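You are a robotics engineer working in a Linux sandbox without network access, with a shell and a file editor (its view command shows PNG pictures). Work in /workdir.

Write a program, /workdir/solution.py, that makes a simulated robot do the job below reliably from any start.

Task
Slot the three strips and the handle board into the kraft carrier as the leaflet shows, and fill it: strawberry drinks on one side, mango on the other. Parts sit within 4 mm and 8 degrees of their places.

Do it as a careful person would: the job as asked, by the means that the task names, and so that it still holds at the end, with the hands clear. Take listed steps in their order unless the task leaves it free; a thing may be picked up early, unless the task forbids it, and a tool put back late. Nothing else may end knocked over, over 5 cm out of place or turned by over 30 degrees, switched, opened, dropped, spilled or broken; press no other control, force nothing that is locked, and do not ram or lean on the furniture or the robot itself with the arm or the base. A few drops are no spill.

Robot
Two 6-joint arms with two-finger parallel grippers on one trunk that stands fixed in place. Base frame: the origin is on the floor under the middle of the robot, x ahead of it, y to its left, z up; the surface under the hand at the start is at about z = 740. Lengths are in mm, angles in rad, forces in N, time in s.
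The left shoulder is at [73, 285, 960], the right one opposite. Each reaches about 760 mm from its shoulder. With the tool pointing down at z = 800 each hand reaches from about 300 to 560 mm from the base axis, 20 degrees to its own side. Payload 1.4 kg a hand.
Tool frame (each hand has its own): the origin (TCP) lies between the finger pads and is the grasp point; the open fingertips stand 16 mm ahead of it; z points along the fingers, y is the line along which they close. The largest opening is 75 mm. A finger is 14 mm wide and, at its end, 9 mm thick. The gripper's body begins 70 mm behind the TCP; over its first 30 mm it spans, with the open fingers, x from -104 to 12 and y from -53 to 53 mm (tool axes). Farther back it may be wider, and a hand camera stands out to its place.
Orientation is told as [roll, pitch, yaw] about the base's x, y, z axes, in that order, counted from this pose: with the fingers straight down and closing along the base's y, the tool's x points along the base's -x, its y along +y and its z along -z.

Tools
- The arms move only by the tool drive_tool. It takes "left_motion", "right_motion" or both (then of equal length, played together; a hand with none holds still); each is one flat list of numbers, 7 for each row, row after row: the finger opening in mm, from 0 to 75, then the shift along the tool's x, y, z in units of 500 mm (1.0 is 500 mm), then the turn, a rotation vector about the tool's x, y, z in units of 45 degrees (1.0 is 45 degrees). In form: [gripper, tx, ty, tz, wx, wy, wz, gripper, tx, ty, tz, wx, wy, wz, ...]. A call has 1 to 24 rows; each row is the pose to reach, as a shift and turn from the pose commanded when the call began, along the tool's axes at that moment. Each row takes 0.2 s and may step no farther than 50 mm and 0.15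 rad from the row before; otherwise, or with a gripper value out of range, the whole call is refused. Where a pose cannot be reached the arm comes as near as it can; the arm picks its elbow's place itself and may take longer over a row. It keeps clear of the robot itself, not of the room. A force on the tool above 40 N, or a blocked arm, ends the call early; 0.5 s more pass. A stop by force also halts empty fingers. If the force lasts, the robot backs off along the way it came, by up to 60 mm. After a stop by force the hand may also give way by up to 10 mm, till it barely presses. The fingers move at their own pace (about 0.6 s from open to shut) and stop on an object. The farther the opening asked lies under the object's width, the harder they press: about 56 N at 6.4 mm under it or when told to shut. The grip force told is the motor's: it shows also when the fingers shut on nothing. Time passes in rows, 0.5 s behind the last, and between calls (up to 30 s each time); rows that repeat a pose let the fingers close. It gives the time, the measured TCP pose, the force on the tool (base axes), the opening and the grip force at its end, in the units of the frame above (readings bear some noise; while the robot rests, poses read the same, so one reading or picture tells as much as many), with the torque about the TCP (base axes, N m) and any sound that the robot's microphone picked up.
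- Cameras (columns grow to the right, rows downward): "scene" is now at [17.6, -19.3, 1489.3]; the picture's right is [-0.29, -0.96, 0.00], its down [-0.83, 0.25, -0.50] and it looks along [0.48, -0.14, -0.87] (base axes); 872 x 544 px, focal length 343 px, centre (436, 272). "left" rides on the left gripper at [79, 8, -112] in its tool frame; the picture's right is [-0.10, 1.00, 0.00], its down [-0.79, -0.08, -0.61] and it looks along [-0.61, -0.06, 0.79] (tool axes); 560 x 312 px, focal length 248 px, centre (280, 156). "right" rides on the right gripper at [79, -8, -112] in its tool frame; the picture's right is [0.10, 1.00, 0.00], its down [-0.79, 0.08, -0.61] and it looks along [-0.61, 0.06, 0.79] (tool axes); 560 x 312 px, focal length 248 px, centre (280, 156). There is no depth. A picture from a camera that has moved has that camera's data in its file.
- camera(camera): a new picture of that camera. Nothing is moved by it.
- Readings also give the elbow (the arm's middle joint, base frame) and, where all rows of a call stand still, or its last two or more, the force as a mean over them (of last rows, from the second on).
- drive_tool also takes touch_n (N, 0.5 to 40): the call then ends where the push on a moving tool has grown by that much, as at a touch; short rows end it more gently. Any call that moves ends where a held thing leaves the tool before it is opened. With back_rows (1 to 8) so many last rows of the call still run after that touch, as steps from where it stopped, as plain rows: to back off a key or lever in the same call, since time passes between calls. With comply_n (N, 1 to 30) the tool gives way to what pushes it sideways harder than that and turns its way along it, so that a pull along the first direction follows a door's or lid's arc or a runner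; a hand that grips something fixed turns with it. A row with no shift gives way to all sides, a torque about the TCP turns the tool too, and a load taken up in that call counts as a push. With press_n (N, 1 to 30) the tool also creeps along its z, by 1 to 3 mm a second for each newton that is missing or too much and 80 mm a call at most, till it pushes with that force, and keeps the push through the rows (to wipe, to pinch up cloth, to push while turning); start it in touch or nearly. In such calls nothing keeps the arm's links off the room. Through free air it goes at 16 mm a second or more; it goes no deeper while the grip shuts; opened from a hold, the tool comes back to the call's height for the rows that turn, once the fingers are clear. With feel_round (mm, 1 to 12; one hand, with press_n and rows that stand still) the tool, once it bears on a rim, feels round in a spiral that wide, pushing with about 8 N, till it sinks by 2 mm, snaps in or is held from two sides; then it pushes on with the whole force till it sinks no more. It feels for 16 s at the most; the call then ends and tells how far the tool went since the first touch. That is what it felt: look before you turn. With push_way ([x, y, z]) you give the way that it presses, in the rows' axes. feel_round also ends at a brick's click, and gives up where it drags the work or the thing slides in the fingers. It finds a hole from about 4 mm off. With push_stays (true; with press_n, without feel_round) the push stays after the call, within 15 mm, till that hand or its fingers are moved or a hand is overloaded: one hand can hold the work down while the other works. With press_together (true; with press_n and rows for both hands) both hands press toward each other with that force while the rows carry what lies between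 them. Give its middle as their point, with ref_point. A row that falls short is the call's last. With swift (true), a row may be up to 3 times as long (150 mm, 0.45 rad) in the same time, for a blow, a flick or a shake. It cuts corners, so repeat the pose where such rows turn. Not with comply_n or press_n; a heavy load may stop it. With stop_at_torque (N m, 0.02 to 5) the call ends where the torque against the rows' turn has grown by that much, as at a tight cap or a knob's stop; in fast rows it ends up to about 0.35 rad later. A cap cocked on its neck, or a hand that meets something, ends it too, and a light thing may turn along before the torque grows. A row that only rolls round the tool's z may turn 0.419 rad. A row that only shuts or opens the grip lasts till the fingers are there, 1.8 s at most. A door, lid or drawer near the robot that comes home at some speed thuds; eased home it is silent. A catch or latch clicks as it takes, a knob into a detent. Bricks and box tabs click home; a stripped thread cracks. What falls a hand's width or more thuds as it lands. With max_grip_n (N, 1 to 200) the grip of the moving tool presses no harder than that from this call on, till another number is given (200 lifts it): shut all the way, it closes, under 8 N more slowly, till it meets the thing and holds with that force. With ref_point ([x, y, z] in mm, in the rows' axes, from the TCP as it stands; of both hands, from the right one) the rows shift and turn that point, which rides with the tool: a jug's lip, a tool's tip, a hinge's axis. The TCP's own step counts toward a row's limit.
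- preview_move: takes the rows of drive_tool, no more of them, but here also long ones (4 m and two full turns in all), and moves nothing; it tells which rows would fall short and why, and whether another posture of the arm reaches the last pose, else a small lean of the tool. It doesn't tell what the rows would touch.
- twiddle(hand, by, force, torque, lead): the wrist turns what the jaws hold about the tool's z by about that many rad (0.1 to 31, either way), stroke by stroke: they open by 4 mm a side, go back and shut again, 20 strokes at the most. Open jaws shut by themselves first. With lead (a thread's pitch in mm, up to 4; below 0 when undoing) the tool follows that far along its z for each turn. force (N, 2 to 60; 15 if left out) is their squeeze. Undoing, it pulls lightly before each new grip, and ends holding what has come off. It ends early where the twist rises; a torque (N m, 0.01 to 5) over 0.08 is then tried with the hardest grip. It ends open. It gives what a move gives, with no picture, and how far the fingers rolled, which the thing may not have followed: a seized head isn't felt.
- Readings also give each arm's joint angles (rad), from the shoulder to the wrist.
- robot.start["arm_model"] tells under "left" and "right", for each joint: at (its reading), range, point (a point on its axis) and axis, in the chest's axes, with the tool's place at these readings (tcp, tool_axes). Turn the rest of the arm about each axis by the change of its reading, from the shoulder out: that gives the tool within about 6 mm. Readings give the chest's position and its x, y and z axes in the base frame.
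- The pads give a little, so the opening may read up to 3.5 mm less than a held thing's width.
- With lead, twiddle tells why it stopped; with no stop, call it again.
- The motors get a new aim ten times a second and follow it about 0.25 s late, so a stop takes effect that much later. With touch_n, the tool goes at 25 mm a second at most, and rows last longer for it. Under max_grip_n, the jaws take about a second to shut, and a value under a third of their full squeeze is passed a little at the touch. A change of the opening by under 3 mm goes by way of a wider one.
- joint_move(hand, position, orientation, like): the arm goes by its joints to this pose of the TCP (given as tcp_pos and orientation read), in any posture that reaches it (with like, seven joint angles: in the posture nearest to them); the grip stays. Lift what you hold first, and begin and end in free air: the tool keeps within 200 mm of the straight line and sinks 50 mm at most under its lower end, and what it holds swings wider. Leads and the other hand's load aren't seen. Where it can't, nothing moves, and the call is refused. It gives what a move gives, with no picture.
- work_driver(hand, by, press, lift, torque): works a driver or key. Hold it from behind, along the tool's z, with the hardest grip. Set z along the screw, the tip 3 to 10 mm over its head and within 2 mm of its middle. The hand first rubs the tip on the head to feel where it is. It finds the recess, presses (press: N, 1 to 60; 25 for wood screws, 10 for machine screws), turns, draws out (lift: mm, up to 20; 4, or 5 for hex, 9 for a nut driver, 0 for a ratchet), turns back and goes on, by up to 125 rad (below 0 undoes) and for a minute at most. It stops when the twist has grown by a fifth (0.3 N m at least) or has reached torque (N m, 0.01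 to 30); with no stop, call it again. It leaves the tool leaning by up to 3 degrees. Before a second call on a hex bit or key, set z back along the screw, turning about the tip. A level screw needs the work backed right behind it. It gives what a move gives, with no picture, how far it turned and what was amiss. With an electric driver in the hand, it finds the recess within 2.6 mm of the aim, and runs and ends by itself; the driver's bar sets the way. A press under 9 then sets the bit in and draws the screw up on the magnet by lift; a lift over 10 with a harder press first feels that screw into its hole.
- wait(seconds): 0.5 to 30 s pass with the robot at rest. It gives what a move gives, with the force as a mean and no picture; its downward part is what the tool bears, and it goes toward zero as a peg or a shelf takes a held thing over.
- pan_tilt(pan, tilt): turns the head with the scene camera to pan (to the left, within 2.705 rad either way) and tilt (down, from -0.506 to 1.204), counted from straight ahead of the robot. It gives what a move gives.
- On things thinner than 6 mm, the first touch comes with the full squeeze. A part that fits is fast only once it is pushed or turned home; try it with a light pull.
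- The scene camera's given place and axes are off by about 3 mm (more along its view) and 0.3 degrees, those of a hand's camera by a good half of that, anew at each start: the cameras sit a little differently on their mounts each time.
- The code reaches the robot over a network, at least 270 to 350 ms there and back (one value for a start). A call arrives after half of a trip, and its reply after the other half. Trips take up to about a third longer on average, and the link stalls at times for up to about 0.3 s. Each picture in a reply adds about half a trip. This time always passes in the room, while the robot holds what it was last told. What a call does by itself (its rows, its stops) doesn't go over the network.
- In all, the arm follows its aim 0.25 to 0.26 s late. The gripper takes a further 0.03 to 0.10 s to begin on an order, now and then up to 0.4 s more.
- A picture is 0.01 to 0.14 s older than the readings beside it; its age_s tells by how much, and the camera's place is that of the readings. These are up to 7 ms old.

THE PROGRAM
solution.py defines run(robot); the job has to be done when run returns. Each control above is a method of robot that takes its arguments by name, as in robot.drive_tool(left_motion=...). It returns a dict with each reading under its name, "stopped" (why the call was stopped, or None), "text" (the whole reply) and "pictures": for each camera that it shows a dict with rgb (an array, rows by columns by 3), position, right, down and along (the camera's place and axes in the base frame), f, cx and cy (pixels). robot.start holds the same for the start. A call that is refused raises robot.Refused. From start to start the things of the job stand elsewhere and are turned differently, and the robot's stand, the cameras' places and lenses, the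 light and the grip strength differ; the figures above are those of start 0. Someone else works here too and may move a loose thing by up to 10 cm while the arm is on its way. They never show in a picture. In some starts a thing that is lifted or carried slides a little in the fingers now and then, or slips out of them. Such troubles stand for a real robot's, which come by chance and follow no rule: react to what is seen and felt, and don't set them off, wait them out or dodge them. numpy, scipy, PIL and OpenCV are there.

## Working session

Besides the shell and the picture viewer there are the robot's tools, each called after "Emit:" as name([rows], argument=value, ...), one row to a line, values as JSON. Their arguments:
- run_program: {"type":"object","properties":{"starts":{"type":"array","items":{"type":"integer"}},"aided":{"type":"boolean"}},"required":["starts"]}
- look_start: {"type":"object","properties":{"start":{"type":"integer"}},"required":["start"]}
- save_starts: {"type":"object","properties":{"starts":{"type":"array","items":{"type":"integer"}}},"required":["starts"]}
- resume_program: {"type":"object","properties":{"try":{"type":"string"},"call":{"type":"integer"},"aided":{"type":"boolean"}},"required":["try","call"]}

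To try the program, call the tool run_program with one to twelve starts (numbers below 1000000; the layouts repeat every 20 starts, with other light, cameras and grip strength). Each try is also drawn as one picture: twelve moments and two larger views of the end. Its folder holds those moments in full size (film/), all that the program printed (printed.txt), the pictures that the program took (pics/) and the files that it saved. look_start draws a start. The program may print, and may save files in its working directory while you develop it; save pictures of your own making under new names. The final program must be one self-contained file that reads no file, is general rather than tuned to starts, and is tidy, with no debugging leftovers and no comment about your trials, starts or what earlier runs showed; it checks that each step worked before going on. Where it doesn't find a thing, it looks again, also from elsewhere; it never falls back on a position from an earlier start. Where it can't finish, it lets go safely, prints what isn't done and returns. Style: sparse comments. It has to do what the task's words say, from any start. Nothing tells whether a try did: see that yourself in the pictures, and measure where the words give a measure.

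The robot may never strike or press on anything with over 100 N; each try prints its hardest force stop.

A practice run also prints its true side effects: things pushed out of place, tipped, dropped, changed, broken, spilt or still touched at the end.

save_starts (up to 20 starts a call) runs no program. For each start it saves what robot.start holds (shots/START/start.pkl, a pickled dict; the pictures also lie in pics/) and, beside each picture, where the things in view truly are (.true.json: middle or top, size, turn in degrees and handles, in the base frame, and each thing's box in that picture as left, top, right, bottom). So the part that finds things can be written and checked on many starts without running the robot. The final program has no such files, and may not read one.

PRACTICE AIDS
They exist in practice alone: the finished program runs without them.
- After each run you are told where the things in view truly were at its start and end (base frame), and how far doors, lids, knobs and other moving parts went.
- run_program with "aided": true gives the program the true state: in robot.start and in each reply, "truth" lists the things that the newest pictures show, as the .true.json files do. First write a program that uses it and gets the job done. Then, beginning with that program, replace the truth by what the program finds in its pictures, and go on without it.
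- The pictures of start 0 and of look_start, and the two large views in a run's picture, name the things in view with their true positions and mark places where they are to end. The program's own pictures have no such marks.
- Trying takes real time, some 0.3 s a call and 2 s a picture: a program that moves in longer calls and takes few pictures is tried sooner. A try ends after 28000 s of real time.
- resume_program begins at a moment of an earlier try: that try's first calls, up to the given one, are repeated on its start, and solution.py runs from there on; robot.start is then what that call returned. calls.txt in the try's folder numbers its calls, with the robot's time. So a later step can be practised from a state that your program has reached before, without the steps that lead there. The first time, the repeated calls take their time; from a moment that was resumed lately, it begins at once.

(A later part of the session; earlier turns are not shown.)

```bash
cd /workdir && cat src/plan.py
```

```text
TILTS, SWINGS = np.radians(np.arange(-14, 57, 7)), np.radians(np.arange(-105, 106, 15))
SHORTS = np.array([0.0, 16.0])  # a hand that can't get down behind the handle lets a bottle slide the last bit
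LEVELS = (22, 46, 68, 86, 104, 128)  # heights over the table at which a drink may be carried
USELESS = -50.0
Seat = namedtuple('Seat', 'holder T')


def heading(T):
    """Which way a hand faces."""
    return np.arctan2(-T[0, 1], T[1, 1])


def backed(T, height):
    """Poses of the hand drawn back upward, within the plane of its pads."""
    out, y = np.array(T), T[..., :3, 1]
    out[..., :3, 3] += height * unit(Z - y * y[..., 2:])
    return out


def span(shape, grip):
    """How wide a part is between the fingers."""
    if shape is BOTTLE:
        return 24.8 if grip[2, 3] > 70 else 38.4
    return CARD if abs(grip[1, 1]) > .7 else 54.0


def opening(width):
    """How far the fingers open on their way to a part that is so wide."""
    return width + (19.5 if width == CARD else 13 if 30 < width < 50 else 17)


def fall(T, width):
    """How much higher than T the hand has to let go, so that its fingers stay off the table."""
    balls = carried(T[None], hand_balls(opening(width)))[0]
    return np.clip(TABLE - (balls[:, 2] - balls[:, 3]).min(), 0, 14)


def cap_grip(tilt):
    """The hand's pose on a bottle's cap, with the fingertips just clear of its shoulder."""
    overlap = np.maximum((7.2 - 7 * np.abs(np.sin(tilt))) / np.cos(tilt), 3)
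    return hand_pose((0, 0, 81.7), 0, tilt) @ pose(vector(1, 0, overlap - 14.5))


def top_grips(shape, places=None):
    """Grips on a card's top edge, and how well each is liked."""
    height, usual = (51, (10,)) if shape is STRIP else (106, (-35, -18, 0, 15))
    flip, tilt, along = np.reshape(np.meshgrid((0, np.pi), np.arange(-10, 71, 5), places or usual), (3, -1))
    liking = -abs(tilt - 12) / 10 - np.maximum(tilt - 45, 0) / 5 - abs(along) / 25
    return spun(flip) @ hand_pose(vector(along, 0, height), 0, np.radians(tilt)), liking


def bottle_holds(draw):
    """Random grips on a bottle's cap, from which it can go straight to its place, and round its body."""
    yield spun(draw(0, 2 * np.pi)) @ cap_grip(draw(TILTS[0], TILTS[-1])), 6
    yield spun(draw(0, 2 * np.pi)) @ hand_pose(Z * 50, 0, draw(.87, 1.0)) @ pose(Z * -3), -2
    for _ in range(3):
        height, tilt, back = draw(8, 56), draw(.7, 2.5), draw(3, 9)
        grips = spun(draw(0, 2 * np.pi)) @ hand_pose(vector(0, 0, height), 0, tilt * np.sign(draw(-1, 1)))
        yield grips @ pose(vector(0, 0, -back)), -6 - abs(height - 40) / 7 - 3 * abs(tilt - np.pi / 2) - back / 2


def card_holds(shape, draw):
    """Random pinches of a card's top, ends and foot, square or askew, and grips across it for when it lies flat."""
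    end, flip = shape.lines[..., 0].max(), lambda: spun(np.pi * (draw(0, 1) < .5))
    side, along, tilt = np.sign(draw(-1, 1)), draw(8, 28), draw(-.2, 1.2)
    top = (side * along, shape.lines[..., 2].max() - 2.5, tilt, 6 - 5 * abs(tilt - .2) - along / 25)
    ends = (side * (end - 3), draw(14, 40), draw(-.9, .9) - side * np.pi / 2, -1)
    for x, z, tilt, liking in (top, ends, (draw(-30, 30), 3, np.pi + draw(-.6, .6), -1)):
        skew = draw(-.6, .6) * (draw(0, 1) < .7)
        grips = flip() @ hand_pose(vector(x, 0, z), 0, tilt) @ pose(Z * 6, turn(vector(skew, 0, 0))) @ pose(Z * -6)
        yield grips, liking - 10 * abs(skew)
    along, tilt, depth = draw(16, 34) if shape is STRIP else draw(68, 77), draw(-.3, .5), np.maximum(draw(-10, 6), -.5)
    inward = draw(0, 1) < .4
    across = pose(vector(along * side, 0, 27), turn(X * np.pi / 2))
    across = across @ hand_pose(vector(0, 0, -depth), np.pi * ((side < 0) ^ inward))
    grips = flip() @ across @ pose(vector(0, 0, -5 * abs(tilt)), turn(vector(0, -tilt, 0))) @ pose(Z * -15)
    yield grips, np.minimum(depth, 3) - 10 * abs(tilt) - 4 - 9 * inward


class Planner(Scout):
    """Chooses hands, grips and places. Grips are poses of the hand in the part's frame."""

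    def __init__(self, robot):
        super().__init__(robot)
        self.cell, self.troubles, self.snags = None, 0, []

    def rate(self, arm, poses, rise, width, but=()):
        """How good each pose of the hand is, by its room to the joints' limits and to the things.

        Poses like those that have failed count less, and after a trouble chance has a say too.
        """
        q, room = arm.solve(np.concatenate([poses, backed(poses, rise)]))
        room, value = room.reshape(2, -1).min(0), np.full(len(poses), -99.0)
        good = np.flatnonzero(room > .02)
        if len(good):
            free = self.clearance(arm, q[good], width, but)[:, 0]
            value[good] = np.where(free > 1, 25 * np.minimum(room[good], .2) + .4 * np.minimum(free, 10), -99)
        for snag in self.snags:
            value -= 8 * (np.linalg.norm((poses - snag)[:, :3] * (1, 1, 1, 1 / 40), axis=(1, 2)) < .8)
        return value + self.random.normal(0, .3 * min(self.troubles, 4), len(value))

    def rate_picks(self, arm, part, poses, rise, width):
        """The same for taking hold of the part, with nothing else between the fingertips."""
        between = carried(poses, beads([(0, -width / 2, 13), (0, width / 2, 13)], 3))[..., :3].reshape(-1, 3)
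        room = np.min([gap(shape, T, between) for shape, T in self.standing([part])], 0).reshape(len(poses), -1)
        return self.rate(arm, poses, rise, width, [part]) - 99 * (room.min(1) <= 0)

    def rate_seats(self, arm, part, seats, grips):
        """How good each seat is with each grip."""
        if not seats:
            return np.full((1, len(grips)), -99.0)
        poses = np.array([self.carrier.T @ seat @ G for seat in seats for G in grips])
        width, but = (34, [part]) if part.shape is BOTTLE else (12, [part, self.carrier, *self.strips])
        return self.rate(arm, poses, 68, width, but).reshape(len(seats), -1)

    def plan_card(self, card):
        """The worth of the best way to take an upright card straight to its place, the hand for it and its grip.

        A card has play in its slot, so a hand that can hardly reach it may lean a little.
        """
        grips, liking = top_grips(card.shape)
        options, pinches = [], grips[:, :3, 3] + 8 * grips[:, :3, 2]
        for arm in self.arms:
            onward = liking + self.rate_seats(arm, card, self.open_seats(card), grips).max(0)
            for lean in (0, -4, 4, -8, 8):
                leant = pose(pinches, turn(X * np.radians(lean))) @ pose(-pinches) @ grips
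                value = onward + self.rate_picks(arm, card, card.T @ leant, 30, 22) - abs(lean) / 2
                options.append((value.max(), arm, leant[value.argmax()]))
        return max(options, key=lambda option: option[0])

    def plan_rescue(self, part, T, least=USELESS):
        """The same for getting any hold of a part that lies or leans at T, with grips liked at least so well."""
        count, dislike, steepest = (2000, 12, .38) if part.shape is BOTTLE else (800, 2, .85)
        options, draw = [(-99, None, None)], lambda low, high: self.random.uniform(low, high, count)
        for grips, liking in bottle_holds(draw) if part.shape is BOTTLE else card_holds(part.shape, draw):
            poses = T @ grips
            slant = np.abs(poses[:, 2, 1])
            liking = liking - dislike * slant
            k = np.flatnonzero((poses[:, 2, 2] < -.5) & (slant < steepest) & (liking > least))
            for arm in self.arms if len(k) else ():
                value = self.rate_picks(arm, part, poses[k], 40, opening(span(part.shape, grips[0]))) + liking[k]
                options.append((value.max(), arm, grips[k[value.argmax()]]))
        return max(options, key=lambda option: option[0])

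    def cap_grips(self, T, rise, width, but):
        """For each hand and tilt, how good the best heading is for holding a bottle at T, and that grip."""
        worths, best = [], []
        for arm in self.arms:
            grips = spun(arm.bearing(T) - yaw_of(T) + SWINGS) @ cap_grip(TILTS)[:, None]
            value = self.rate(arm, T @ grips.reshape(-1, 4, 4), rise, width, but).reshape(len(TILTS), -1)
            value -= .5 * np.abs(SWINGS) + 2 * np.abs(TILTS - .25)[:, None]
            worths.append(value.max(1))
            best.append(grips[np.arange(len(TILTS)), value.argmax(1)])
        return np.concatenate(worths), np.concatenate(best)

    def cell_grips(self, cell, but):
        """For each hand and tilt, how good it is for putting a bottle into the cell."""
        return np.max([self.cap_grips(raised(self.carrier.T @ cell, h), 70, 34, but)[0] - h / 2 for h in SHORTS], 0)

    def plan_bottle(self, bottles):
        """Which of these upright bottles of one flavour to take next, the hand for it and its grip; or None."""
        cells = self.open_seats(bottles[0])
        if not cells:
            return None
        picks = [self.cap_grips(b.T, 50, 42, [b]) for b in bottles]
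        places = [self.cell_grips(cell, bottles) for cell in cells]
        total = np.array([[pick[0] + place for place in places] for pick in picks])
        i, j = max(zip(*linear_sum_assignment(-total.max(2))), key=lambda pair: total[pair].max())
        k = total[i, j].argmax()
        if total[i, j, k] < USELESS:
            i, k = np.unravel_index(np.argmax([pick[0] for pick in picks]), (len(picks), 2 * len(TILTS)))
        self.cell = cells[j]
        return (bottles[i], self.arms[k // len(TILTS)], picks[i][1][k]) if picks[i][0][k] > USELESS else None

    def plan_any(self, part):
        value, arm, grip = (-99, None, None) if part.shape is BOTTLE or fallen(part) else self.plan_card(part)
        if value < USELESS:
            value, arm, grip = self.plan_rescue(part, part.T)
        return (part, arm, grip) if value > USELESS else None

    def choices(self):
        """Plans for the next part, the most pressing first: what lies in the carrier, the cards, the drinks."""
        waiting = [part for part in self.parts if not self.seated(part)]
        yield from (self.plan_any(part) for part in waiting if part.known and part.parent is self.carrier)
        if waiting[0].shape is not BOTTLE:
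            cards = [part for part in waiting if part.known and self.due(part)]
            yield from map(self.plan_any, sorted(cards, key=fallen))
            return
        for bottles in self.bottles.values():
            bottles = [b for b in bottles if b.known and b in waiting]
            if not all(map(fallen, bottles)):
                yield self.plan_bottle([b for b in bottles if not fallen(b)])
            yield from map(self.plan_any, bottles)

    def due(self, part):
        return all(map(self.seated, {STRIP: [], BOARD: self.strips, BOTTLE: self.cards}[part.shape]))

    def plan_seat(self, arm):
        """The seat for what the hand holds, as it now sits in the fingers; or None."""
        part, seats, grip, liking = arm.load, self.open_seats(arm.load), inverse(arm.load.local), 0
        if not seats or not self.due(part) or grip[2, 3] < 2 * part.shape.middle[2] - 14:
            return None
        if part.shape is BOTTLE:
            ahead = arm.bearing(self.carrier.T) - yaw_of(self.carrier.T) - heading(grip)
            swings, meant = np.radians(np.arange(-110, 111, 5)), seats[0] if self.cell is None else self.cell
            liking = -.5 * (np.abs(swings) + SHORTS[:, None])
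            liking = np.ravel([liking - 20 * (not np.allclose(cell, meant)) for cell in seats])
            seats = [raised(cell, h) @ spun(ahead + a) for cell in seats for h in SHORTS for a in swings]
        value = self.rate_seats(arm, part, seats, [grip])[:, 0] + liking
        return Seat(self.carrier, seats[value.argmax()]) if value.max() > USELESS else None

    def plan_slot(self, arm):
        """A slot of the rack or the stand that a card in the hand can go back into; or None."""
        if arm.load.shape is BOTTLE:
            return None
        card, (holder, slots) = arm.load, self.slots[arm.load.shape]
        slots = [T @ spun(a) for T in self.vacant(slots, holder, card) for a in (0, np.pi)]
        value = self.rate(arm, holder.T @ np.array(slots) @ inverse(card.local), 68, 14, [card])
        return Seat(holder, slots[value.argmax()]) if holder.known and value.max() > USELESS else None

    def clear_spots(self, view, radius):
        """Spots on the table with nothing but its bare top round them."""
        spots, disc = grid((240, -420), (540, 320), 12.0), grid((-4, -4), (4, 4), 1) / 4
        disc = np.pad(radius * disc[np.linalg.norm(disc, axis=1) <= 1], ((0, 0), (0, 1)))
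        spots = spots[lookup(view, view.tints['table'], on_table(spots)[:, None] + disc, 1).min(1) > .3]
        spots = spots[np.minimum(self.clutter.gap(on_table(spots)), self.clutter.inland(spots)) > radius + 4]
        for shape, T in self.standing([arm.load for arm in self.arms]):
            spots = spots[gap(shape, T, on_table(spots, 15)) > radius + 6]
        return spots

    def onward(self, part, T, cells):
        """How well a part could be taken on from the pose T; cells tells how each cap grip suits the carrier."""
        if T[2, 2] < .9:
            return self.plan_rescue(part, T, -4 if part.shape is BOTTLE else USELESS)[0]
        return 30 + (self.cap_grips(T, 50, 42, [part])[0] + cells).max() if part.shape is BOTTLE else -15

    def plan_rest(self, arm):
        """A pose on the table for what the hand holds, from which it can best be taken on; or None."""
        part, grip, options, cells = arm.load, inverse(arm.load.local), [(-200, None)], np.full(2 * len(TILTS), -20)
        if part.shape is BOTTLE:
            rests = [pose(R=turn(Y * a)) @ spun(-heading(grip)) for a in (0, np.pi / 2, -np.pi / 2)]
            for cell in self.open_seats(part):
                cells = np.maximum(cells, self.cell_grips(cell, [part]))
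        else:
            rests = [pose(R=turn(X * a)) for a in (0, np.pi / 2, -np.pi / 2)]
        view = self.look()
        for rest in rests:
            spots = self.clear_spots(view, 28 if part.shape is BOTTLE and rest[2, 2] > .9 else part.shape.radius)
            if (rest @ grip)[2, 2] > -.4 or not len(spots):
                continue
            rest = pose(np.r_[-apply(rest, part.shape.middle)[:2], part.shape.depth(rest[None, :3, :3])]) @ rest
            spots = self.random.choice(spots, 1200)
            poses = pose(on_table(spots)) @ spun(self.random.uniform(-np.pi, np.pi, len(spots))) @ rest
            hands = raised(poses @ grip, 2 + fall(poses[0] @ grip, arm.span))
            value = self.rate(arm, hands, 50, opening(arm.span), [part])
            value += np.minimum(self.clutter.inland(spots), 120) / 30 - np.hypot(*(spots - arm.T[:2, 3]).T) / 100
            order = np.argsort(-value)[:np.sum(value > USELESS)]
            firsts = np.sort(np.unique(spots[order] // 45 @ (1, 100), return_index=True)[1])
            for k in [*order[firsts[:40]], *order[1:50:5]]:
                options.append((value[k] + self.onward(part, poses[k], cells), poses[k]))
        return max(options, key=lambda option: option[0])[1]

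    def room_round(self, drink, feet):
        """How far the nearest other thing is from each of these points on a drink's axis."""
        return np.min([self.clutter.gap(feet), *(gap(shape, T, feet) for shape, T in self.standing([drink]))], 0)

    def harm(self, drink, feet):
        """How bad a fall from each of these places would be: from high up, onto things or near the table's edge."""
        inland, height = self.clutter.inland(feet), feet[:, 2] - TABLE
        bare = np.minimum(self.room_round(drink, on_table(feet[:, :2], 10)), inland) > 22
        topples = np.where(bare, np.clip((height - 25) / 70, .05, 1), 1)
        return topples * (.06 + np.exp(-inland / 60)) * (1 + height / 100)

    def plan_low_way(self, arm, goal):
        """Joint angles on the free way for an upright drink along which a fall would do the least harm; or None."""
        drink, hands = arm.load, np.array([arm.T, goal])
        ends, bearings = (hands @ drink.local)[:, :3, 3], [arm.bearing(T) for T in hands]
        swing = np.diff(bearings + wrap(np.subtract([heading(T) for T in hands], bearings)))
        spots = np.vstack([ends[:, :2], grid(ends[:, :2].min(0) - 70, ends[:, :2].max(0) + 70, 17.0)])
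        feet = np.vstack([on_table(spots, height) for height in LEVELS])
        feet = np.vstack([ends, feet[(self.room_round(drink, feet + 15 * Z) > 26) & (self.clutter.inland(feet) > 20)]])
        away = np.linalg.norm(feet[:, None, :2] - ends[:, :2], axis=2)
        poses = pose(feet) @ spun(yaw_of(drink.T) + swing * away[:, 0] / away.sum(1)) @ inverse(drink.local)
        q, room = arm.solve(np.concatenate([hands, poses[2:]]))
        room[:2] = 1
        feet, away, q = feet[room > .02], away[room > .02], q[room > .02]
        free = self.clearance(arm, q)[:, ::2]
        slack = (free - np.minimum((free[:2] - 2 + .15 * away[..., None]).min(1), (13, self.MARGIN))).min(1)
        cost = self.harm(drink, feet) + .01 + .02 * np.exp(-np.maximum(slack, 0) / 4)
        pairs = cKDTree(feet).query_pairs(30, output_type='ndarray')
        i, j = pairs[(slack[pairs] > 0).all(1)].T
        costs = (cost[i] + cost[j]) * (1 + np.linalg.norm(feet[i] - feet[j], axis=1))
        onward, way = dijkstra(csr_matrix((costs, (i, j)), (len(q), len(q))), False, 1, True)[1], [0]
        while onward[way[-1]] >= 0:
            way.append(onward[way[-1]])
        between = np.linspace(q[way], q[[*way[1:], 1]], 5).reshape(-1, 6)
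        sound = way[-1] == 1 and (self.clearance(arm, between)[:, ::2] > np.minimum(free[:2].min(0) - 3, 8)).all()
        return q[way] if sound else None

    def plan_hand_over(self, giver):
        """A pose in the open for the card that the hand holds, and the other hand's grip on its top edge; or None."""
        card, taker, held = giver.load, self.other(giver), inverse(giver.load.local)
        grips, value = top_grips(card.shape, (-24, -12, 12, 22) if card.shape is STRIP else None)
        between = apart(carried(grips, hand_balls(22)), carried(held[None], hand_balls(giver.span)))
        value += np.maximum(self.rate_seats(taker, card, self.open_seats(card), grips).max(0), -20)
        value += .4 * np.minimum(between, 40) - 99 * (between < 20)
        options = [(USELESS, None)]
        for k in np.argsort(-value)[:12:2]:
            R = Rotation.from_quat(self.random.normal(size=(8000, 4))).as_matrix()
            poses = pose(self.random.uniform((290, -90, 930), (410, 90, 1010), (8000, 3)) - R @ card.shape.middle, R)
            mine, its = (poses @ held)[:, :3, 2], (poses @ grips[k])[:, :3, 2]
            poses = poses[(np.maximum(mine[:, 2], its[:, 2]) < -.2) & ((its - mine)[:, 1] * giver.side > 0)]
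            if value[k] < USELESS or not len(poses):
                continue
            given, room = giver.solve(poses @ held)
            worth = value[k] + 25 * np.minimum(room, .25) - 99 * (room < .08)
            for distance, need in ((0, 12), (100, self.MARGIN + 28)):
                q, room = taker.solve(poses @ grips[k] @ pose(Z * -distance))
                bulks = [np.delete(arm.bulk(arm.as_read(at)), np.s_[15:21] if distance == 0 else [], 1)[:, 3:]
                         for arm, at in ((giver, given), (taker, q))]
                worth += 12 * np.minimum(room, .25) - 99 * ((room < .08) | (apart(*bulks) < need))
            options.append((worth.max(), (poses[worth.argmax()], grips[k])))
        return max(options, key=lambda option: option[0])[1]
```

```bash
cd /workdir && cat src/head.py src/shapes.py src/world.py src/arm.py
```

```text
"""Builds the drinks carrier (three strips, the handle board) and fills it with strawberry and mango drinks.

Things are found by fitting their edges to the pictures. A Kalman filter ties these fits to the arms' joint
readings, so that every part can be lined up by eye before it is lowered. Lengths are in mm, angles in rad.
"""
import heapq
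from collections import Counter, namedtuple
from functools import cached_property

import cv2
import numpy as np
from scipy.optimize import linear_sum_assignment
from scipy.sparse import csr_matrix
from scipy.sparse.csgraph import dijkstra
from scipy.spatial import cKDTree
from scipy.spatial.transform import Rotation

TABLE, CLUTTER = 740.0, 845.0
CARD, FLOOR, RIM = 2.5, 4.0, 50.0
SLOTS_X = (-43.0, 0.0, 43.0)
CELLS_X, CELLS_Y = (-65.2, -21.5, 21.5, 65.2), 22.0
RACK_Y = (-45.0, 0.0, 45.0)
NEAR, FAR = (150, -560), (720, 400)
FLAVOURS = ('strawberry', 'mango')
STATES = 160
DOWN = np.diag([-1.0, 1.0, -1.0])
X, Y, Z = np.eye(3)


class Trouble(Exception):
    pass


def slab(a, b, c, at=(0, 0, 0), rounded=0.0):
    """A collision box with full sizes a, b, c, standing on the point at; its upright edges may be rounded."""
    return np.r_[at[0], at[1], at[2] + c / 2, a / 2 - rounded, b / 2 - rounded, c / 2, rounded]


def gap(shape, T, P):
    """Distances of points from the slabs of a shape at T."""
    slabs, P = shape.slabs.T[..., None].astype(np.float32), apply(inverse(T), P).T.astype(np.float32, order='C')
    x, y, z = np.maximum(np.abs(P[:, None] - slabs[:3]) - slabs[3:6], 0) ** 2
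    return np.sqrt((np.maximum(np.sqrt(x + y) - slabs[6], 0) ** 2 + z).min(0))


def beads(line, spacing, radius=0.0):
    line, out = np.array(line, float), []
    for a, b in zip(line, line[1:]):
        out.append(np.linspace(a, b, int(np.linalg.norm(b - a) / spacing) + 1, endpoint=False))
    out = np.vstack(out + [line[-1]])
    return np.c_[out, np.full(len(out), radius)]


class Shape:
    """Solids that hide, edges to be seen, slabs to keep clear of and balls that stand for it when it is carried."""

    def __init__(self, solids, edges, slabs=(), balls=None):
        self.solids, self.lines, self.slabs, self.balls = solids, np.vstack(edges), np.array(slabs), balls
        self.skin = corners = self.lines.reshape(-1, 3)
        self.middle = (corners.min(0) + corners.max(0)) / 2
        self.radius = np.linalg.norm(corners - self.middle, axis=1).max() + 1
        if len(slabs):
            reach = self.slabs[:, 3:6] + self.slabs[:, 6:] * (1, 1, 0)
            low, high = (self.slabs[:, :3] - reach).min(0), (self.slabs[:, :3] + reach).max(0)
            self.box = (low + high) / 2, (high - low) / 2

    def depth(self, R):
        """How far the shape reaches below its origin, when turned by each of R."""
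        return -(R[:, 2] @ self.skin.T).min(1)

    def edges(self, eye):
        return self.lines

    def hides(self, eye, P):
        return np.any([np.zeros(len(P), bool)] + [s.hides(eye, P) for s in self.solids], 0)


class Bottle(Shape):
    profile = np.array([(0, 17.2), (1.5, 18.5), (4, 19.1), (58, 19.2), (62, 18.6), (66, 17), (70, 14.6), (74, 11.5),
                        (79.3, 11.5), (79.4, 12.4), (84, 12.4)])

    def __init__(self):
        rings = [self.ring(z) for z in (19.6, 55.6, 79.4, 84)]
        super().__init__([], [np.stack([r, np.roll(r, 1, 0)], 1) for r in rings],
                         [slab(38, 38, 65, rounded=19), slab(32, 32, 72, rounded=16), slab(25, 25, 84, rounded=12.5)],
                         beads([(0, 0, 15), (0, 0, 65)], 12, 21))
        self.middle, self.radius = Z * 42, 47
        self.body = np.vstack([self.ring(z, 32) for z in self.profile[:8, 0]])
        self.skin = np.vstack([self.ring(z) for z in (0, 4, 58, 84)])

    def ring(self, z, n=16):
        a = np.arange(n) * 2 * np.pi / n
        r = np.interp(z, *self.profile.T) * (1 + 3.3 / n ** 2)
        return np.c_[r * np.cos(a), r * np.sin(a), np.full(n, z)]

    def edges(self, eye):
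        ahead = unit(self.middle - eye)
        side = unit(np.cross(ahead, (.1, .2, 1)))
        d = self.body - eye
        shadow = 1e3 * np.c_[d @ side, d @ np.cross(ahead, side)] / np.maximum(d @ ahead, 1)[:, None]
        rim = self.body[cv2.convexHull(shadow.astype(np.float32), returnPoints=False)[:, 0]]
        rim = np.stack([rim, np.roll(rim, 1, 0)], 1)
        return np.vstack([self.lines, rim[rim[..., 2].max(1) < self.profile[7, 0]]])

    def hides(self, eye, P):
        d = unit(eye - P)
        nearest = ((self.middle - P) * d).sum(1, keepdims=True)
        t = np.maximum(nearest + np.linspace(-46, 46, 40), 1)
        Q = P[:, None] + t[..., None] * d[:, None]
        return (np.hypot(Q[..., 0], Q[..., 1]) < np.interp(Q[..., 2], *self.profile.T, 0, 0) - .5).any(1)


class Group(Shape):
    def __init__(self, parts):
        super().__init__([], [apply(T, shape.lines) for shape, T in parts], parts[0][0].slabs)
        self.parts = parts

    def edges(self, eye):
        return np.vstack([apply(T, shape.edges(apply(inverse(T), eye))) for shape, T in self.parts])

    def hides(self, eye, P):
        return hidden(eye, P, self.parts)


class Card(Shape):
    """A piece of card that stands on its lower edge, its length along x; face holds points spread over it."""

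    def __init__(self, half_outline, slabs, holes=()):
        outline = half_outline + [(-x, z) for x, z in half_outline[::-1]]
        solid = Prism([outline, *holes], -CARD / 2, CARD / 2, pose(R=turn(X * np.pi / 2)))
        super().__init__([solid], [solid.edges()], slabs, beads([(x, 0, z) for x, z in outline + outline[:1]], 10, 2))
        x, z = np.meshgrid(np.linspace(-.92, .92, 8) * self.box[1][0], np.linspace(.07, 1.93, 6) * self.box[1][2])
        points = vector(x.ravel(), 0, z.ravel())
        self.face = points[solid.hides(Y * 1e4, points - 5 * Y)]


def carrier_shape():
    outer, inner = rectangle(178, 91), rectangle(172.2, 85.3)
    walls = Prism([outer, inner], 0, RIM)
    ribs = [rectangle(3, 5.5, x + a, y) for x in SLOTS_X for a in (-3.25, 3.25) for y in (-40.25, 40.25)]
    edges = [walls.edges([RIM], False), Prism([outer], 0, RIM).edges([0]), Prism([inner], FLOOR, RIM).edges([FLOOR])]
    slabs = [slab(178, 91, FLOOR), *(slab(184, 6, RIM, (0, y, 0)) for y in (-45.6, 45.6)),
             *(slab(6, 97, RIM, (x, 0, 0)) for x in (-89.1, 89.1))]
    return Shape([walls, Prism(ribs, FLOOR, 44)], edges, slabs)


def block_shape(a, b, c, grooves=()):
    solid, sides = Prism([rectangle(a, b)], 0, c), [-b / 2, *(y + d for y in grooves for d in (-3, 3)), b / 2]
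    bars = [slab(a, high - low, c, (0, (low + high) / 2, 0)) for low, high in zip(sides[::2], sides[1::2])]
    return Shape([solid], [solid.edges()], [slab(a, b, 2), *bars])


def trunk_shape():
    plate = Prism([rectangle(238, 850, 37)], 700, 858)
    bases = [slab(84, 130, 915, (60, y, 0), 42) for y in (-300, 300)]
    return Shape([plate], [plate.edges()], [slab(110, 110, 1600, rounded=55), slab(238, 860, 852, (37, 0, 0)), *bases])


def leaflet_shape():
    solid = Prism([rectangle(420, 305, 0, 152.5)], -1, 0, pose(R=turn(X * np.pi / 3)))
    steps = [slab(420, 200 - .56 * z, 15, (0, 100 + .28 * z, z)) for z in range(0, 270, 15)]
    return Shape([solid], [solid.edges([0], False)], steps + [slab(1500, 40, 500, (0, 225, 0))])


def slot(x, depth):
    return [(x - 4.7, 0), (x - 1.65, 4), (x - 1.65, depth), (x + 1.65, depth), (x + 1.65, 4), (x + 4.7, 0)]


CARRIER, RACK, STAND = carrier_shape(), block_shape(104, 121, 16, RACK_Y), block_shape(187, 33, 17, [0])
BOTTLE, LEAFLET, TRUNK = Bottle(), leaflet_shape(), trunk_shape()
STRIP = Card([(40.7, 0), (42.2, 2), (42.2, 54), (4.7, 54), (1.65, 50), (1.65, 23)], [slab(84, CARD, 54)])
HOLE = [(24.7 + 10 * np.cos(a), 84 + 10 * np.sin(a)) for a in np.linspace(-np.pi / 2, np.pi / 2, 5)]
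BOARD = Card(slot(0, 24)[3:] + slot(43, 24) + [(83.5, 0), (85, 2), (85, 54), (60, 54), (48, 108)],
             [slab(170, CARD, 54), slab(120, CARD, 72), slab(112, CARD, 90), slab(104, CARD, 108)],
             [HOLE + [(-x, z) for x, z in HOLE[::-1]]])

# A finger in the tool frame, y counted outward from its pad: what its camera sees of it, and its sections along z.
FINGER_BACK = np.array([(7.2, 1.7, 14.3), (7.17, 4.69, -1.79), (7.43, 6.64, -13.93), (7.8, 9.87, -22.79),
                        (7.8, 13.66, -31.8), (7.91, 20.72, -48.95)])
FINGER_PAD = np.array([(7.2, 1.7, 14.3), (5.32, 0, 14.69), (-4.65, -.13, 14.34), (-17.36, -.36, -1.69),
                       (-28.84, .4, -14.86), (-42.29, 1.32, -29.87)])
FINGER_CUTS = np.array([[(x, y, z) for x in (near, far) for y in (inner, outer)] for z, near, far, inner, outer in
                        [(15, 6, -5, 0, 2), (-1, 7, -22, 0, 4.7), (-14, 7.5, -35, 0, 6.7), (-29, 8, -50, 1, 13),
                         (-44, 8, -91, 2, 19), (-62, 8, -91, 3, 23)]], float)
WRIST = np.array([(-44, 0, -125, 42), (25, 0, -115, 25), (55, 0, -125, 25), (91, 0, -128, 30)])


def both_fingers(points, width):
    points = points + Y * width / 2
    return np.concatenate([points, points * (1, -1, 1)])


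def finger_shape(width):
    return Shape([], [both_fingers(np.stack([line[:-1], line[1:]], 1), width) for line in (FINGER_BACK, FINGER_PAD)])


def hand_hulls(width):
    fingers = both_fingers(np.concatenate([FINGER_CUTS[:-1], FINGER_CUTS[1:]], 1), width)
    return [*fingers, np.array([(x, y, z) for x in (-104, 12) for y in (-57, 57) for z in (-65, -100)], float)]


def hand_balls(width):
    stout = FINGER_CUTS.copy()
    stout[1:4, 2:, 0] -= 8
    stout[0, 1::2, 1] += 2
    finger = np.vstack([beads(stout[:, k], CARD + 1.9)[:, :3] for k in range(4)])
    fingers = both_fingers(finger, width)
    body = [(x, y, -82, 20) for x in np.linspace(-88, -4, 4) for y in np.linspace(-40, 40, 4)]
    return np.vstack([np.c_[fingers, np.zeros(len(fingers))], body, WRIST])


def hand_bulk(width):
    body = [(x, y, -78, 36) for x in (-76, -16) for y in (-30, 30)]
    fingers = both_fingers(np.array([(-5, 2, 0), (-18, 8, -32), (-50, 8, -45)]), width)
    return np.vstack([body, np.c_[fingers, [16, 25, 25] * 2], WRIST])


def guard_balls():
    """What the robot itself keeps clear of its trunk and shoulders."""
    fingers = both_fingers(FINGER_CUTS[[0, 2, 4, 5]].reshape(-1, 3), 75)
    return np.vstack([np.c_[fingers, np.full(len(fingers), 15)], (85, -7, -121, 26), (85, 7, -121, 26), WRIST[0]])


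def carried(T, balls):
    """The balls as each of the poses T carries them."""
    P = balls[:, :3] @ T[:, :3, :3].transpose(0, 2, 1) + T[:, None, :3, 3]
    return np.dstack([P, np.broadcast_to(balls[:, 3], P.shape[:2])])


def apart(a, b):
    """The least distance between two sets of balls, for each pair of sets."""
    a, b = a[:, :, None], b[:, None]
    return (np.linalg.norm(a[..., :3] - b[..., :3], axis=-1) - a[..., 3] - b[..., 3]).min((1, 2))


class Belief:
    """A Kalman filter over everything that is uncertain: joints, camera mounts and the poses of things."""

    def __init__(self):
        self.x, self.P, self.bodies = np.zeros(STATES), np.zeros((STATES, STATES)), []
        self.used = 0

    def reserve(self, sigma):
        block = np.arange(self.used, self.used + len(sigma))
        self.used += len(sigma)
        self.P[block, block] = np.square(sigma)
        return block

    def learn(self, J, info, pull, floor=0.0):
        """Takes in a measurement of J @ error, given in information form."""
        S = J @ self.P @ J.T + floor
        K = self.P @ J.T @ np.linalg.inv(np.eye(len(J)) + info @ S)
        self.x += K @ pull
        self.P -= K @ info @ J @ self.P
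        self.P = (self.P + self.P.T) / 2
        for body in self.bodies:
            body.local = body.local @ step(self.x[body.block])
            self.x[body.block] = 0


def sigmas(x, y, z, roll, pitch, yaw):
    """Millimetres and degrees as one vector of mm and rad."""
    return np.r_[x, y, z, np.radians([roll, pitch, yaw])]


def carry(T):
    """Maps a small step of a frame to the step of a frame that rides on it at T."""
    A, Rt = np.zeros((6, 6)), T[:3, :3].T
    A[:3, :3] = A[3:, 3:] = Rt
    A[:3, 3:] = Rt @ np.cross(T[:3, 3], np.eye(3))
    return A


def spread_of(*sizes, about=np.eye(4)):
    """The covariance of a pose that is unsure by so many mm and degrees along and round the axes of about."""
    A = carry(inverse(about)) * sigmas(*sizes)
    return A @ A.T


class Body:
    """An uncertain pose, on its own or riding on a parent (a hand or another body)."""

    def __init__(self, belief, shape=None):
        self.belief, self.shape, self.block = belief, shape, belief.reserve(np.zeros(6))
        self.parent, self.local, self.known = None, np.eye(4), False
        belief.bodies.append(self)

    @property
    def T(self):
        return self.parent.T @ self.local if self.parent else self.local

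    def jacobian(self):
        J = carry(self.local) @ self.parent.jacobian() if self.parent else np.zeros((6, STATES))
        J[:, self.block] += np.eye(6)
        return J

    def against(self, other):
        return self.jacobian() - carry(inverse(other.T) @ self.T) @ other.jacobian()

    def put(self, T, spread, parent=None):
        self.parent, self.local, self.known = parent, T, True
        self.belief.P[self.block] = self.belief.P[:, self.block] = 0
        self.loosen(spread)

    def loosen(self, spread):
        self.belief.P[np.ix_(self.block, self.block)] += spread

    def hand_to(self, parent):
        F = np.eye(STATES)
        F[self.block] = self.against(parent) if parent else self.jacobian()
        self.parent, self.local = parent, inverse(parent.T) @ self.T if parent else self.T
        self.belief.P = F @ self.belief.P @ F.T

    def tie(self, other, T, sigma):
        """Learns that this body is at T on the other one."""
        info = np.diag(1 / np.square(sigma))
        self.belief.learn(self.against(other), info, info @ unstep(inverse(self.T) @ other.T @ T))


class Arm:
    """One arm: where its hand truly is, and moves that make up for the friction in its joints."""
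    OFFSET, PLAY = np.array([22, 18, 18, 32, 30, 50]) * 1e-3, np.array([2, 3, 3, 3, 3, 4]) * 1e-3
    GUARD = guard_balls()

    def __init__(self, robot, belief, hand):
        self.robot, self.belief, self.hand = robot, belief, hand
        self.side = 1 if hand == 'left' else -1
        self.chain, self.grip, self.ahead = Chain(robot.start, hand), 75.0, []
        self.load, self.span, self.setbacks = None, 0.0, 0
        self.rest = hand_pose((235, 410 * self.side, 985), .4 * self.side, .1)
        self.offset = belief.reserve(self.OFFSET)
        self.play, self.lash = belief.reserve(self.PLAY), belief.reserve([.003])[0]
        self.friction = np.ones(6)
        self.read, self.flank, self.cached = np.array(robot.start[hand + '_joint angles'])[self.chain.used], 0.0, None
        self.note(robot.start)
        self.aim = self.read.copy()
        self.mount = inverse(self.chain.forward(self.read)) @ camera_pose(robot.start['pictures'][hand])
        self.camera, self.fingers = Body(belief), Body(belief)
        self.fingers.put(np.eye(4), 0, self)
        self.camera.put(self.mount, spread_of(1.5, 1.5, 1.8, .17, .17, .17), self)

    @property
    def q(self):
        x = self.belief.x
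        return self.read + x[self.offset] + x[self.play] - np.eye(6)[0] * x[self.lash] * self.flank

    def bearing(self, T):
        return np.arctan2(*(T[:3, 3] - self.chain.points[0])[1::-1])

    def as_read(self, q):
        return np.asarray(q) - self.belief.x[self.offset]

    def frames(self):
        q = self.q
        if self.cached is None or (self.cached[0] != q).any():
            self.cached = q, [part[0] for part in self.chain.frames(q)]
        return self.cached[1]

    @property
    def T(self):
        return self.frames()[0]

    def jacobian(self):
        T, points, axes = self.frames()
        joints = np.vstack([(np.cross(axes, T[:3, 3] - points) @ T[:3, :3]).T, (axes @ T[:3, :3]).T])
        J = np.zeros((6, STATES))
        J[:, self.offset] = J[:, self.play] = joints
        J[:, self.lash] = -joints[:, 0] * self.flank
        return J

    def bulk(self, q):
        """Balls (x, y, z, radius) round the links and the hand, for each posture."""
        T, points, _ = self.chain.frames(q)
        links = [points[:, i] + (points[:, i + 1] - points[:, i]) * t
                 for i, n in enumerate((1, 4, 4, 1, 1)) for t in np.arange(n) / n]
        hand = carried(T, hand_bulk(self.width))
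        return np.concatenate([np.dstack([np.stack(links, 1), np.full((len(T), len(links)), 48)]), hand], 1)

    def unsettle(self, amount):
        """Forgets part of what is known of the joints' play."""
        keep, belief = np.exp(-.5 * amount ** 2), self.belief
        belief.x[self.play] *= keep
        belief.P[self.play] *= keep
        belief.P[:, self.play] *= keep
        belief.P[self.play, self.play] += (1 - keep ** 2) * self.PLAY ** 2

    def doubt(self, share):
        self.belief.P[self.offset, self.offset] += (share * self.OFFSET) ** 2

    def note_pose(self, T):
        read = self.chain.solve(T, self.read)[0][0]
        moved, self.read = read - self.read, read
        self.flank = np.clip(self.flank + moved[0] / .0035, -1, 1)
        self.unsettle(np.linalg.norm(moved) / .5 + min(.2, 40 * np.abs(moved).max()))

    def note(self, reply):
        R = Rotation.from_euler('xyz', reply[self.hand + '_orientation']).as_matrix()
        self.note_pose(pose(reply[self.hand + '_tcp_pos'], R @ DOWN))
        self.width, self.lift = reply[self.hand + '_gripper_width'], reply[self.hand + '_wrist_force'][2]

    def leeway(self, q):
        """How much nearer to the robot's own body the hand may come, for each posture."""
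        T, points, _ = self.chain.frames(self.as_read(q))
        balls = carried(T, self.GUARD)
        trunk = gap(TRUNK, np.eye(4), balls[..., :3].reshape(-1, 3)).reshape(len(T), -1)
        shoulder = np.linalg.norm(balls[..., :3] - points[:, 1:2], axis=2) - 42
        return (np.minimum(trunk, shoulder) - balls[..., 3]).min(1)

    def solve(self, goals):
        """True joint angles for the poses, and the room that is left to the joints' limits and the robot's body."""
        q, room = self.chain.solve(goals, offset=self.belief.x[self.offset])
        room[room > 0] = np.minimum(room[room > 0], (self.leeway(q)[room > 0] - 2) / 70)
        return q, room

    def send(self, aims, **options):
        """Commands rows of joint angles; returns whether they ran through."""
        for first in range(0, len(aims), 24):
            part, back = aims[first:first + 24], inverse(self.chain.forward(self.aim))
            rows = [[self.grip, *unstep(back @ T) / np.repeat([500, np.pi / 4], 3)] for T in self.chain.frames(part)[0]]
            reply = self.robot.drive_tool(**{self.hand + '_motion': np.ravel(rows).tolist()}, **options)
            self.note(reply)
            self.aim = part[-1].copy()
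            if reply['stopped'] or 'out of reach' in reply['text']:
                self.aim = self.read.copy()
                return False
        return True

    def paced(self, aims):
        """The same rows, with more put in wherever a step is too long for one row."""
        aims = np.vstack([self.aim, aims])
        T, out = self.chain.frames(aims)[0], []
        for a, b, A, B in zip(aims, aims[1:], T, T[1:]):
            d = unstep(inverse(A) @ B)
            n = int(max(np.linalg.norm(d[:3]) / 45, np.linalg.norm(d[3:]) / .14)) + 1
            out.append(np.linspace(a, b, n + 1)[1:])
        return np.vstack(out)

    def band(self, q):
        """How far each joint stays behind its aim; the shoulder's friction grows with the arm's reach."""
        T, points, _ = self.chain.frames(q)
        reach = np.linalg.norm((T[0, :3, 3] - 130 * T[0, :3, 2] - points[0, 1])[:2])
        return self.friction * np.array([4, .039 * max(reach, 170), 7.3, 5, 7.5, 7.5]) * 1e-3

    def follow(self, path, free=True, **options):
        """Runs along true joint angles; each joint's aim leads it by its dead band."""
        start, lash, x = self.read, abs(self.belief.x[self.lash]), self.belief.x
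        last, way, aims, band = self.q, np.zeros(6), [], self.band(path[-1])
        rest = start + np.clip(self.aim - start, -band, band)
        for q in path:
            moving = np.abs(q - last) > .0009
            last, way = np.where(moving, q, last), np.where(moving, np.sign(q - last), way)
            aim = last - x[self.offset] - x[self.play] + way * (band + np.eye(6)[0] * lash)
            aims.append(np.where(way == 0, rest, aim))
        if not self.send(self.paced(aims), **options):
            return False
        if free:
            lead = self.aim - self.read
            ran = (np.abs(self.read - start) > .003) & (way != 0)
            miss = np.where(ran, lead - way * band, lead - np.clip(lead, -1.3 * band, 1.3 * band))
            small = np.clip(miss, -.005, .005)
            self.aim -= miss - .7 * small
            self.friction = np.clip(self.friction + .06 * way * small * ran / band, .7, 1.5)
        return True

    def slide(self, goal, pace=25.0, **options):
        """Moves the hand along a straight line, pace mm to the row."""
        T = self.T
        d = unstep(inverse(T) @ goal)
        rows = int(max(np.linalg.norm(d[:3]) / pace, np.linalg.norm(d[3:]) / .08)) + 1
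        t = np.linspace(0, 1, rows + 1 + (rows > 1))[1:]
        poses = np.array([T @ step(d * s) for s in .5 * t + .25 * (1 - np.cos(np.pi * t))])
        return self.follow(self.chain.solve(poses, self.q)[0], **options)

    def miss(self, goal, point=(0, 0, 0), rise=1.0):
        """How far the point of the hand, and things 40 mm round it, are from the goal; height counts rise times."""
        shift = (apply(goal, point) - apply(self.T, point)) * (1, 1, rise)
        return np.hypot(np.linalg.norm(shift), 40 * np.linalg.norm(turn_vector(goal[:3, :3].T @ self.T[:3, :3])))

    def settle(self, goal, within, point=(0, 0, 0), rise=1.0):
        """Brings the hand to the goal as nearly as it goes; returns whether nothing held it up."""
        for _ in range(4):
            if self.miss(goal, point, rise) < within:
                break
            if not self.slide(goal) or self.lift > 4.5 and self.T[2, 3] > goal[2, 3] + 2.5:
                return False
        return True

    def jaws(self, opening, **options):
        self.grip = float(opening)
        self.send(self.aim[None], **options)

    def holding(self):
        return max(self.span - 6, .45) < self.width < self.span + max(2.5, min(40 - self.span, self.span / 2))
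```

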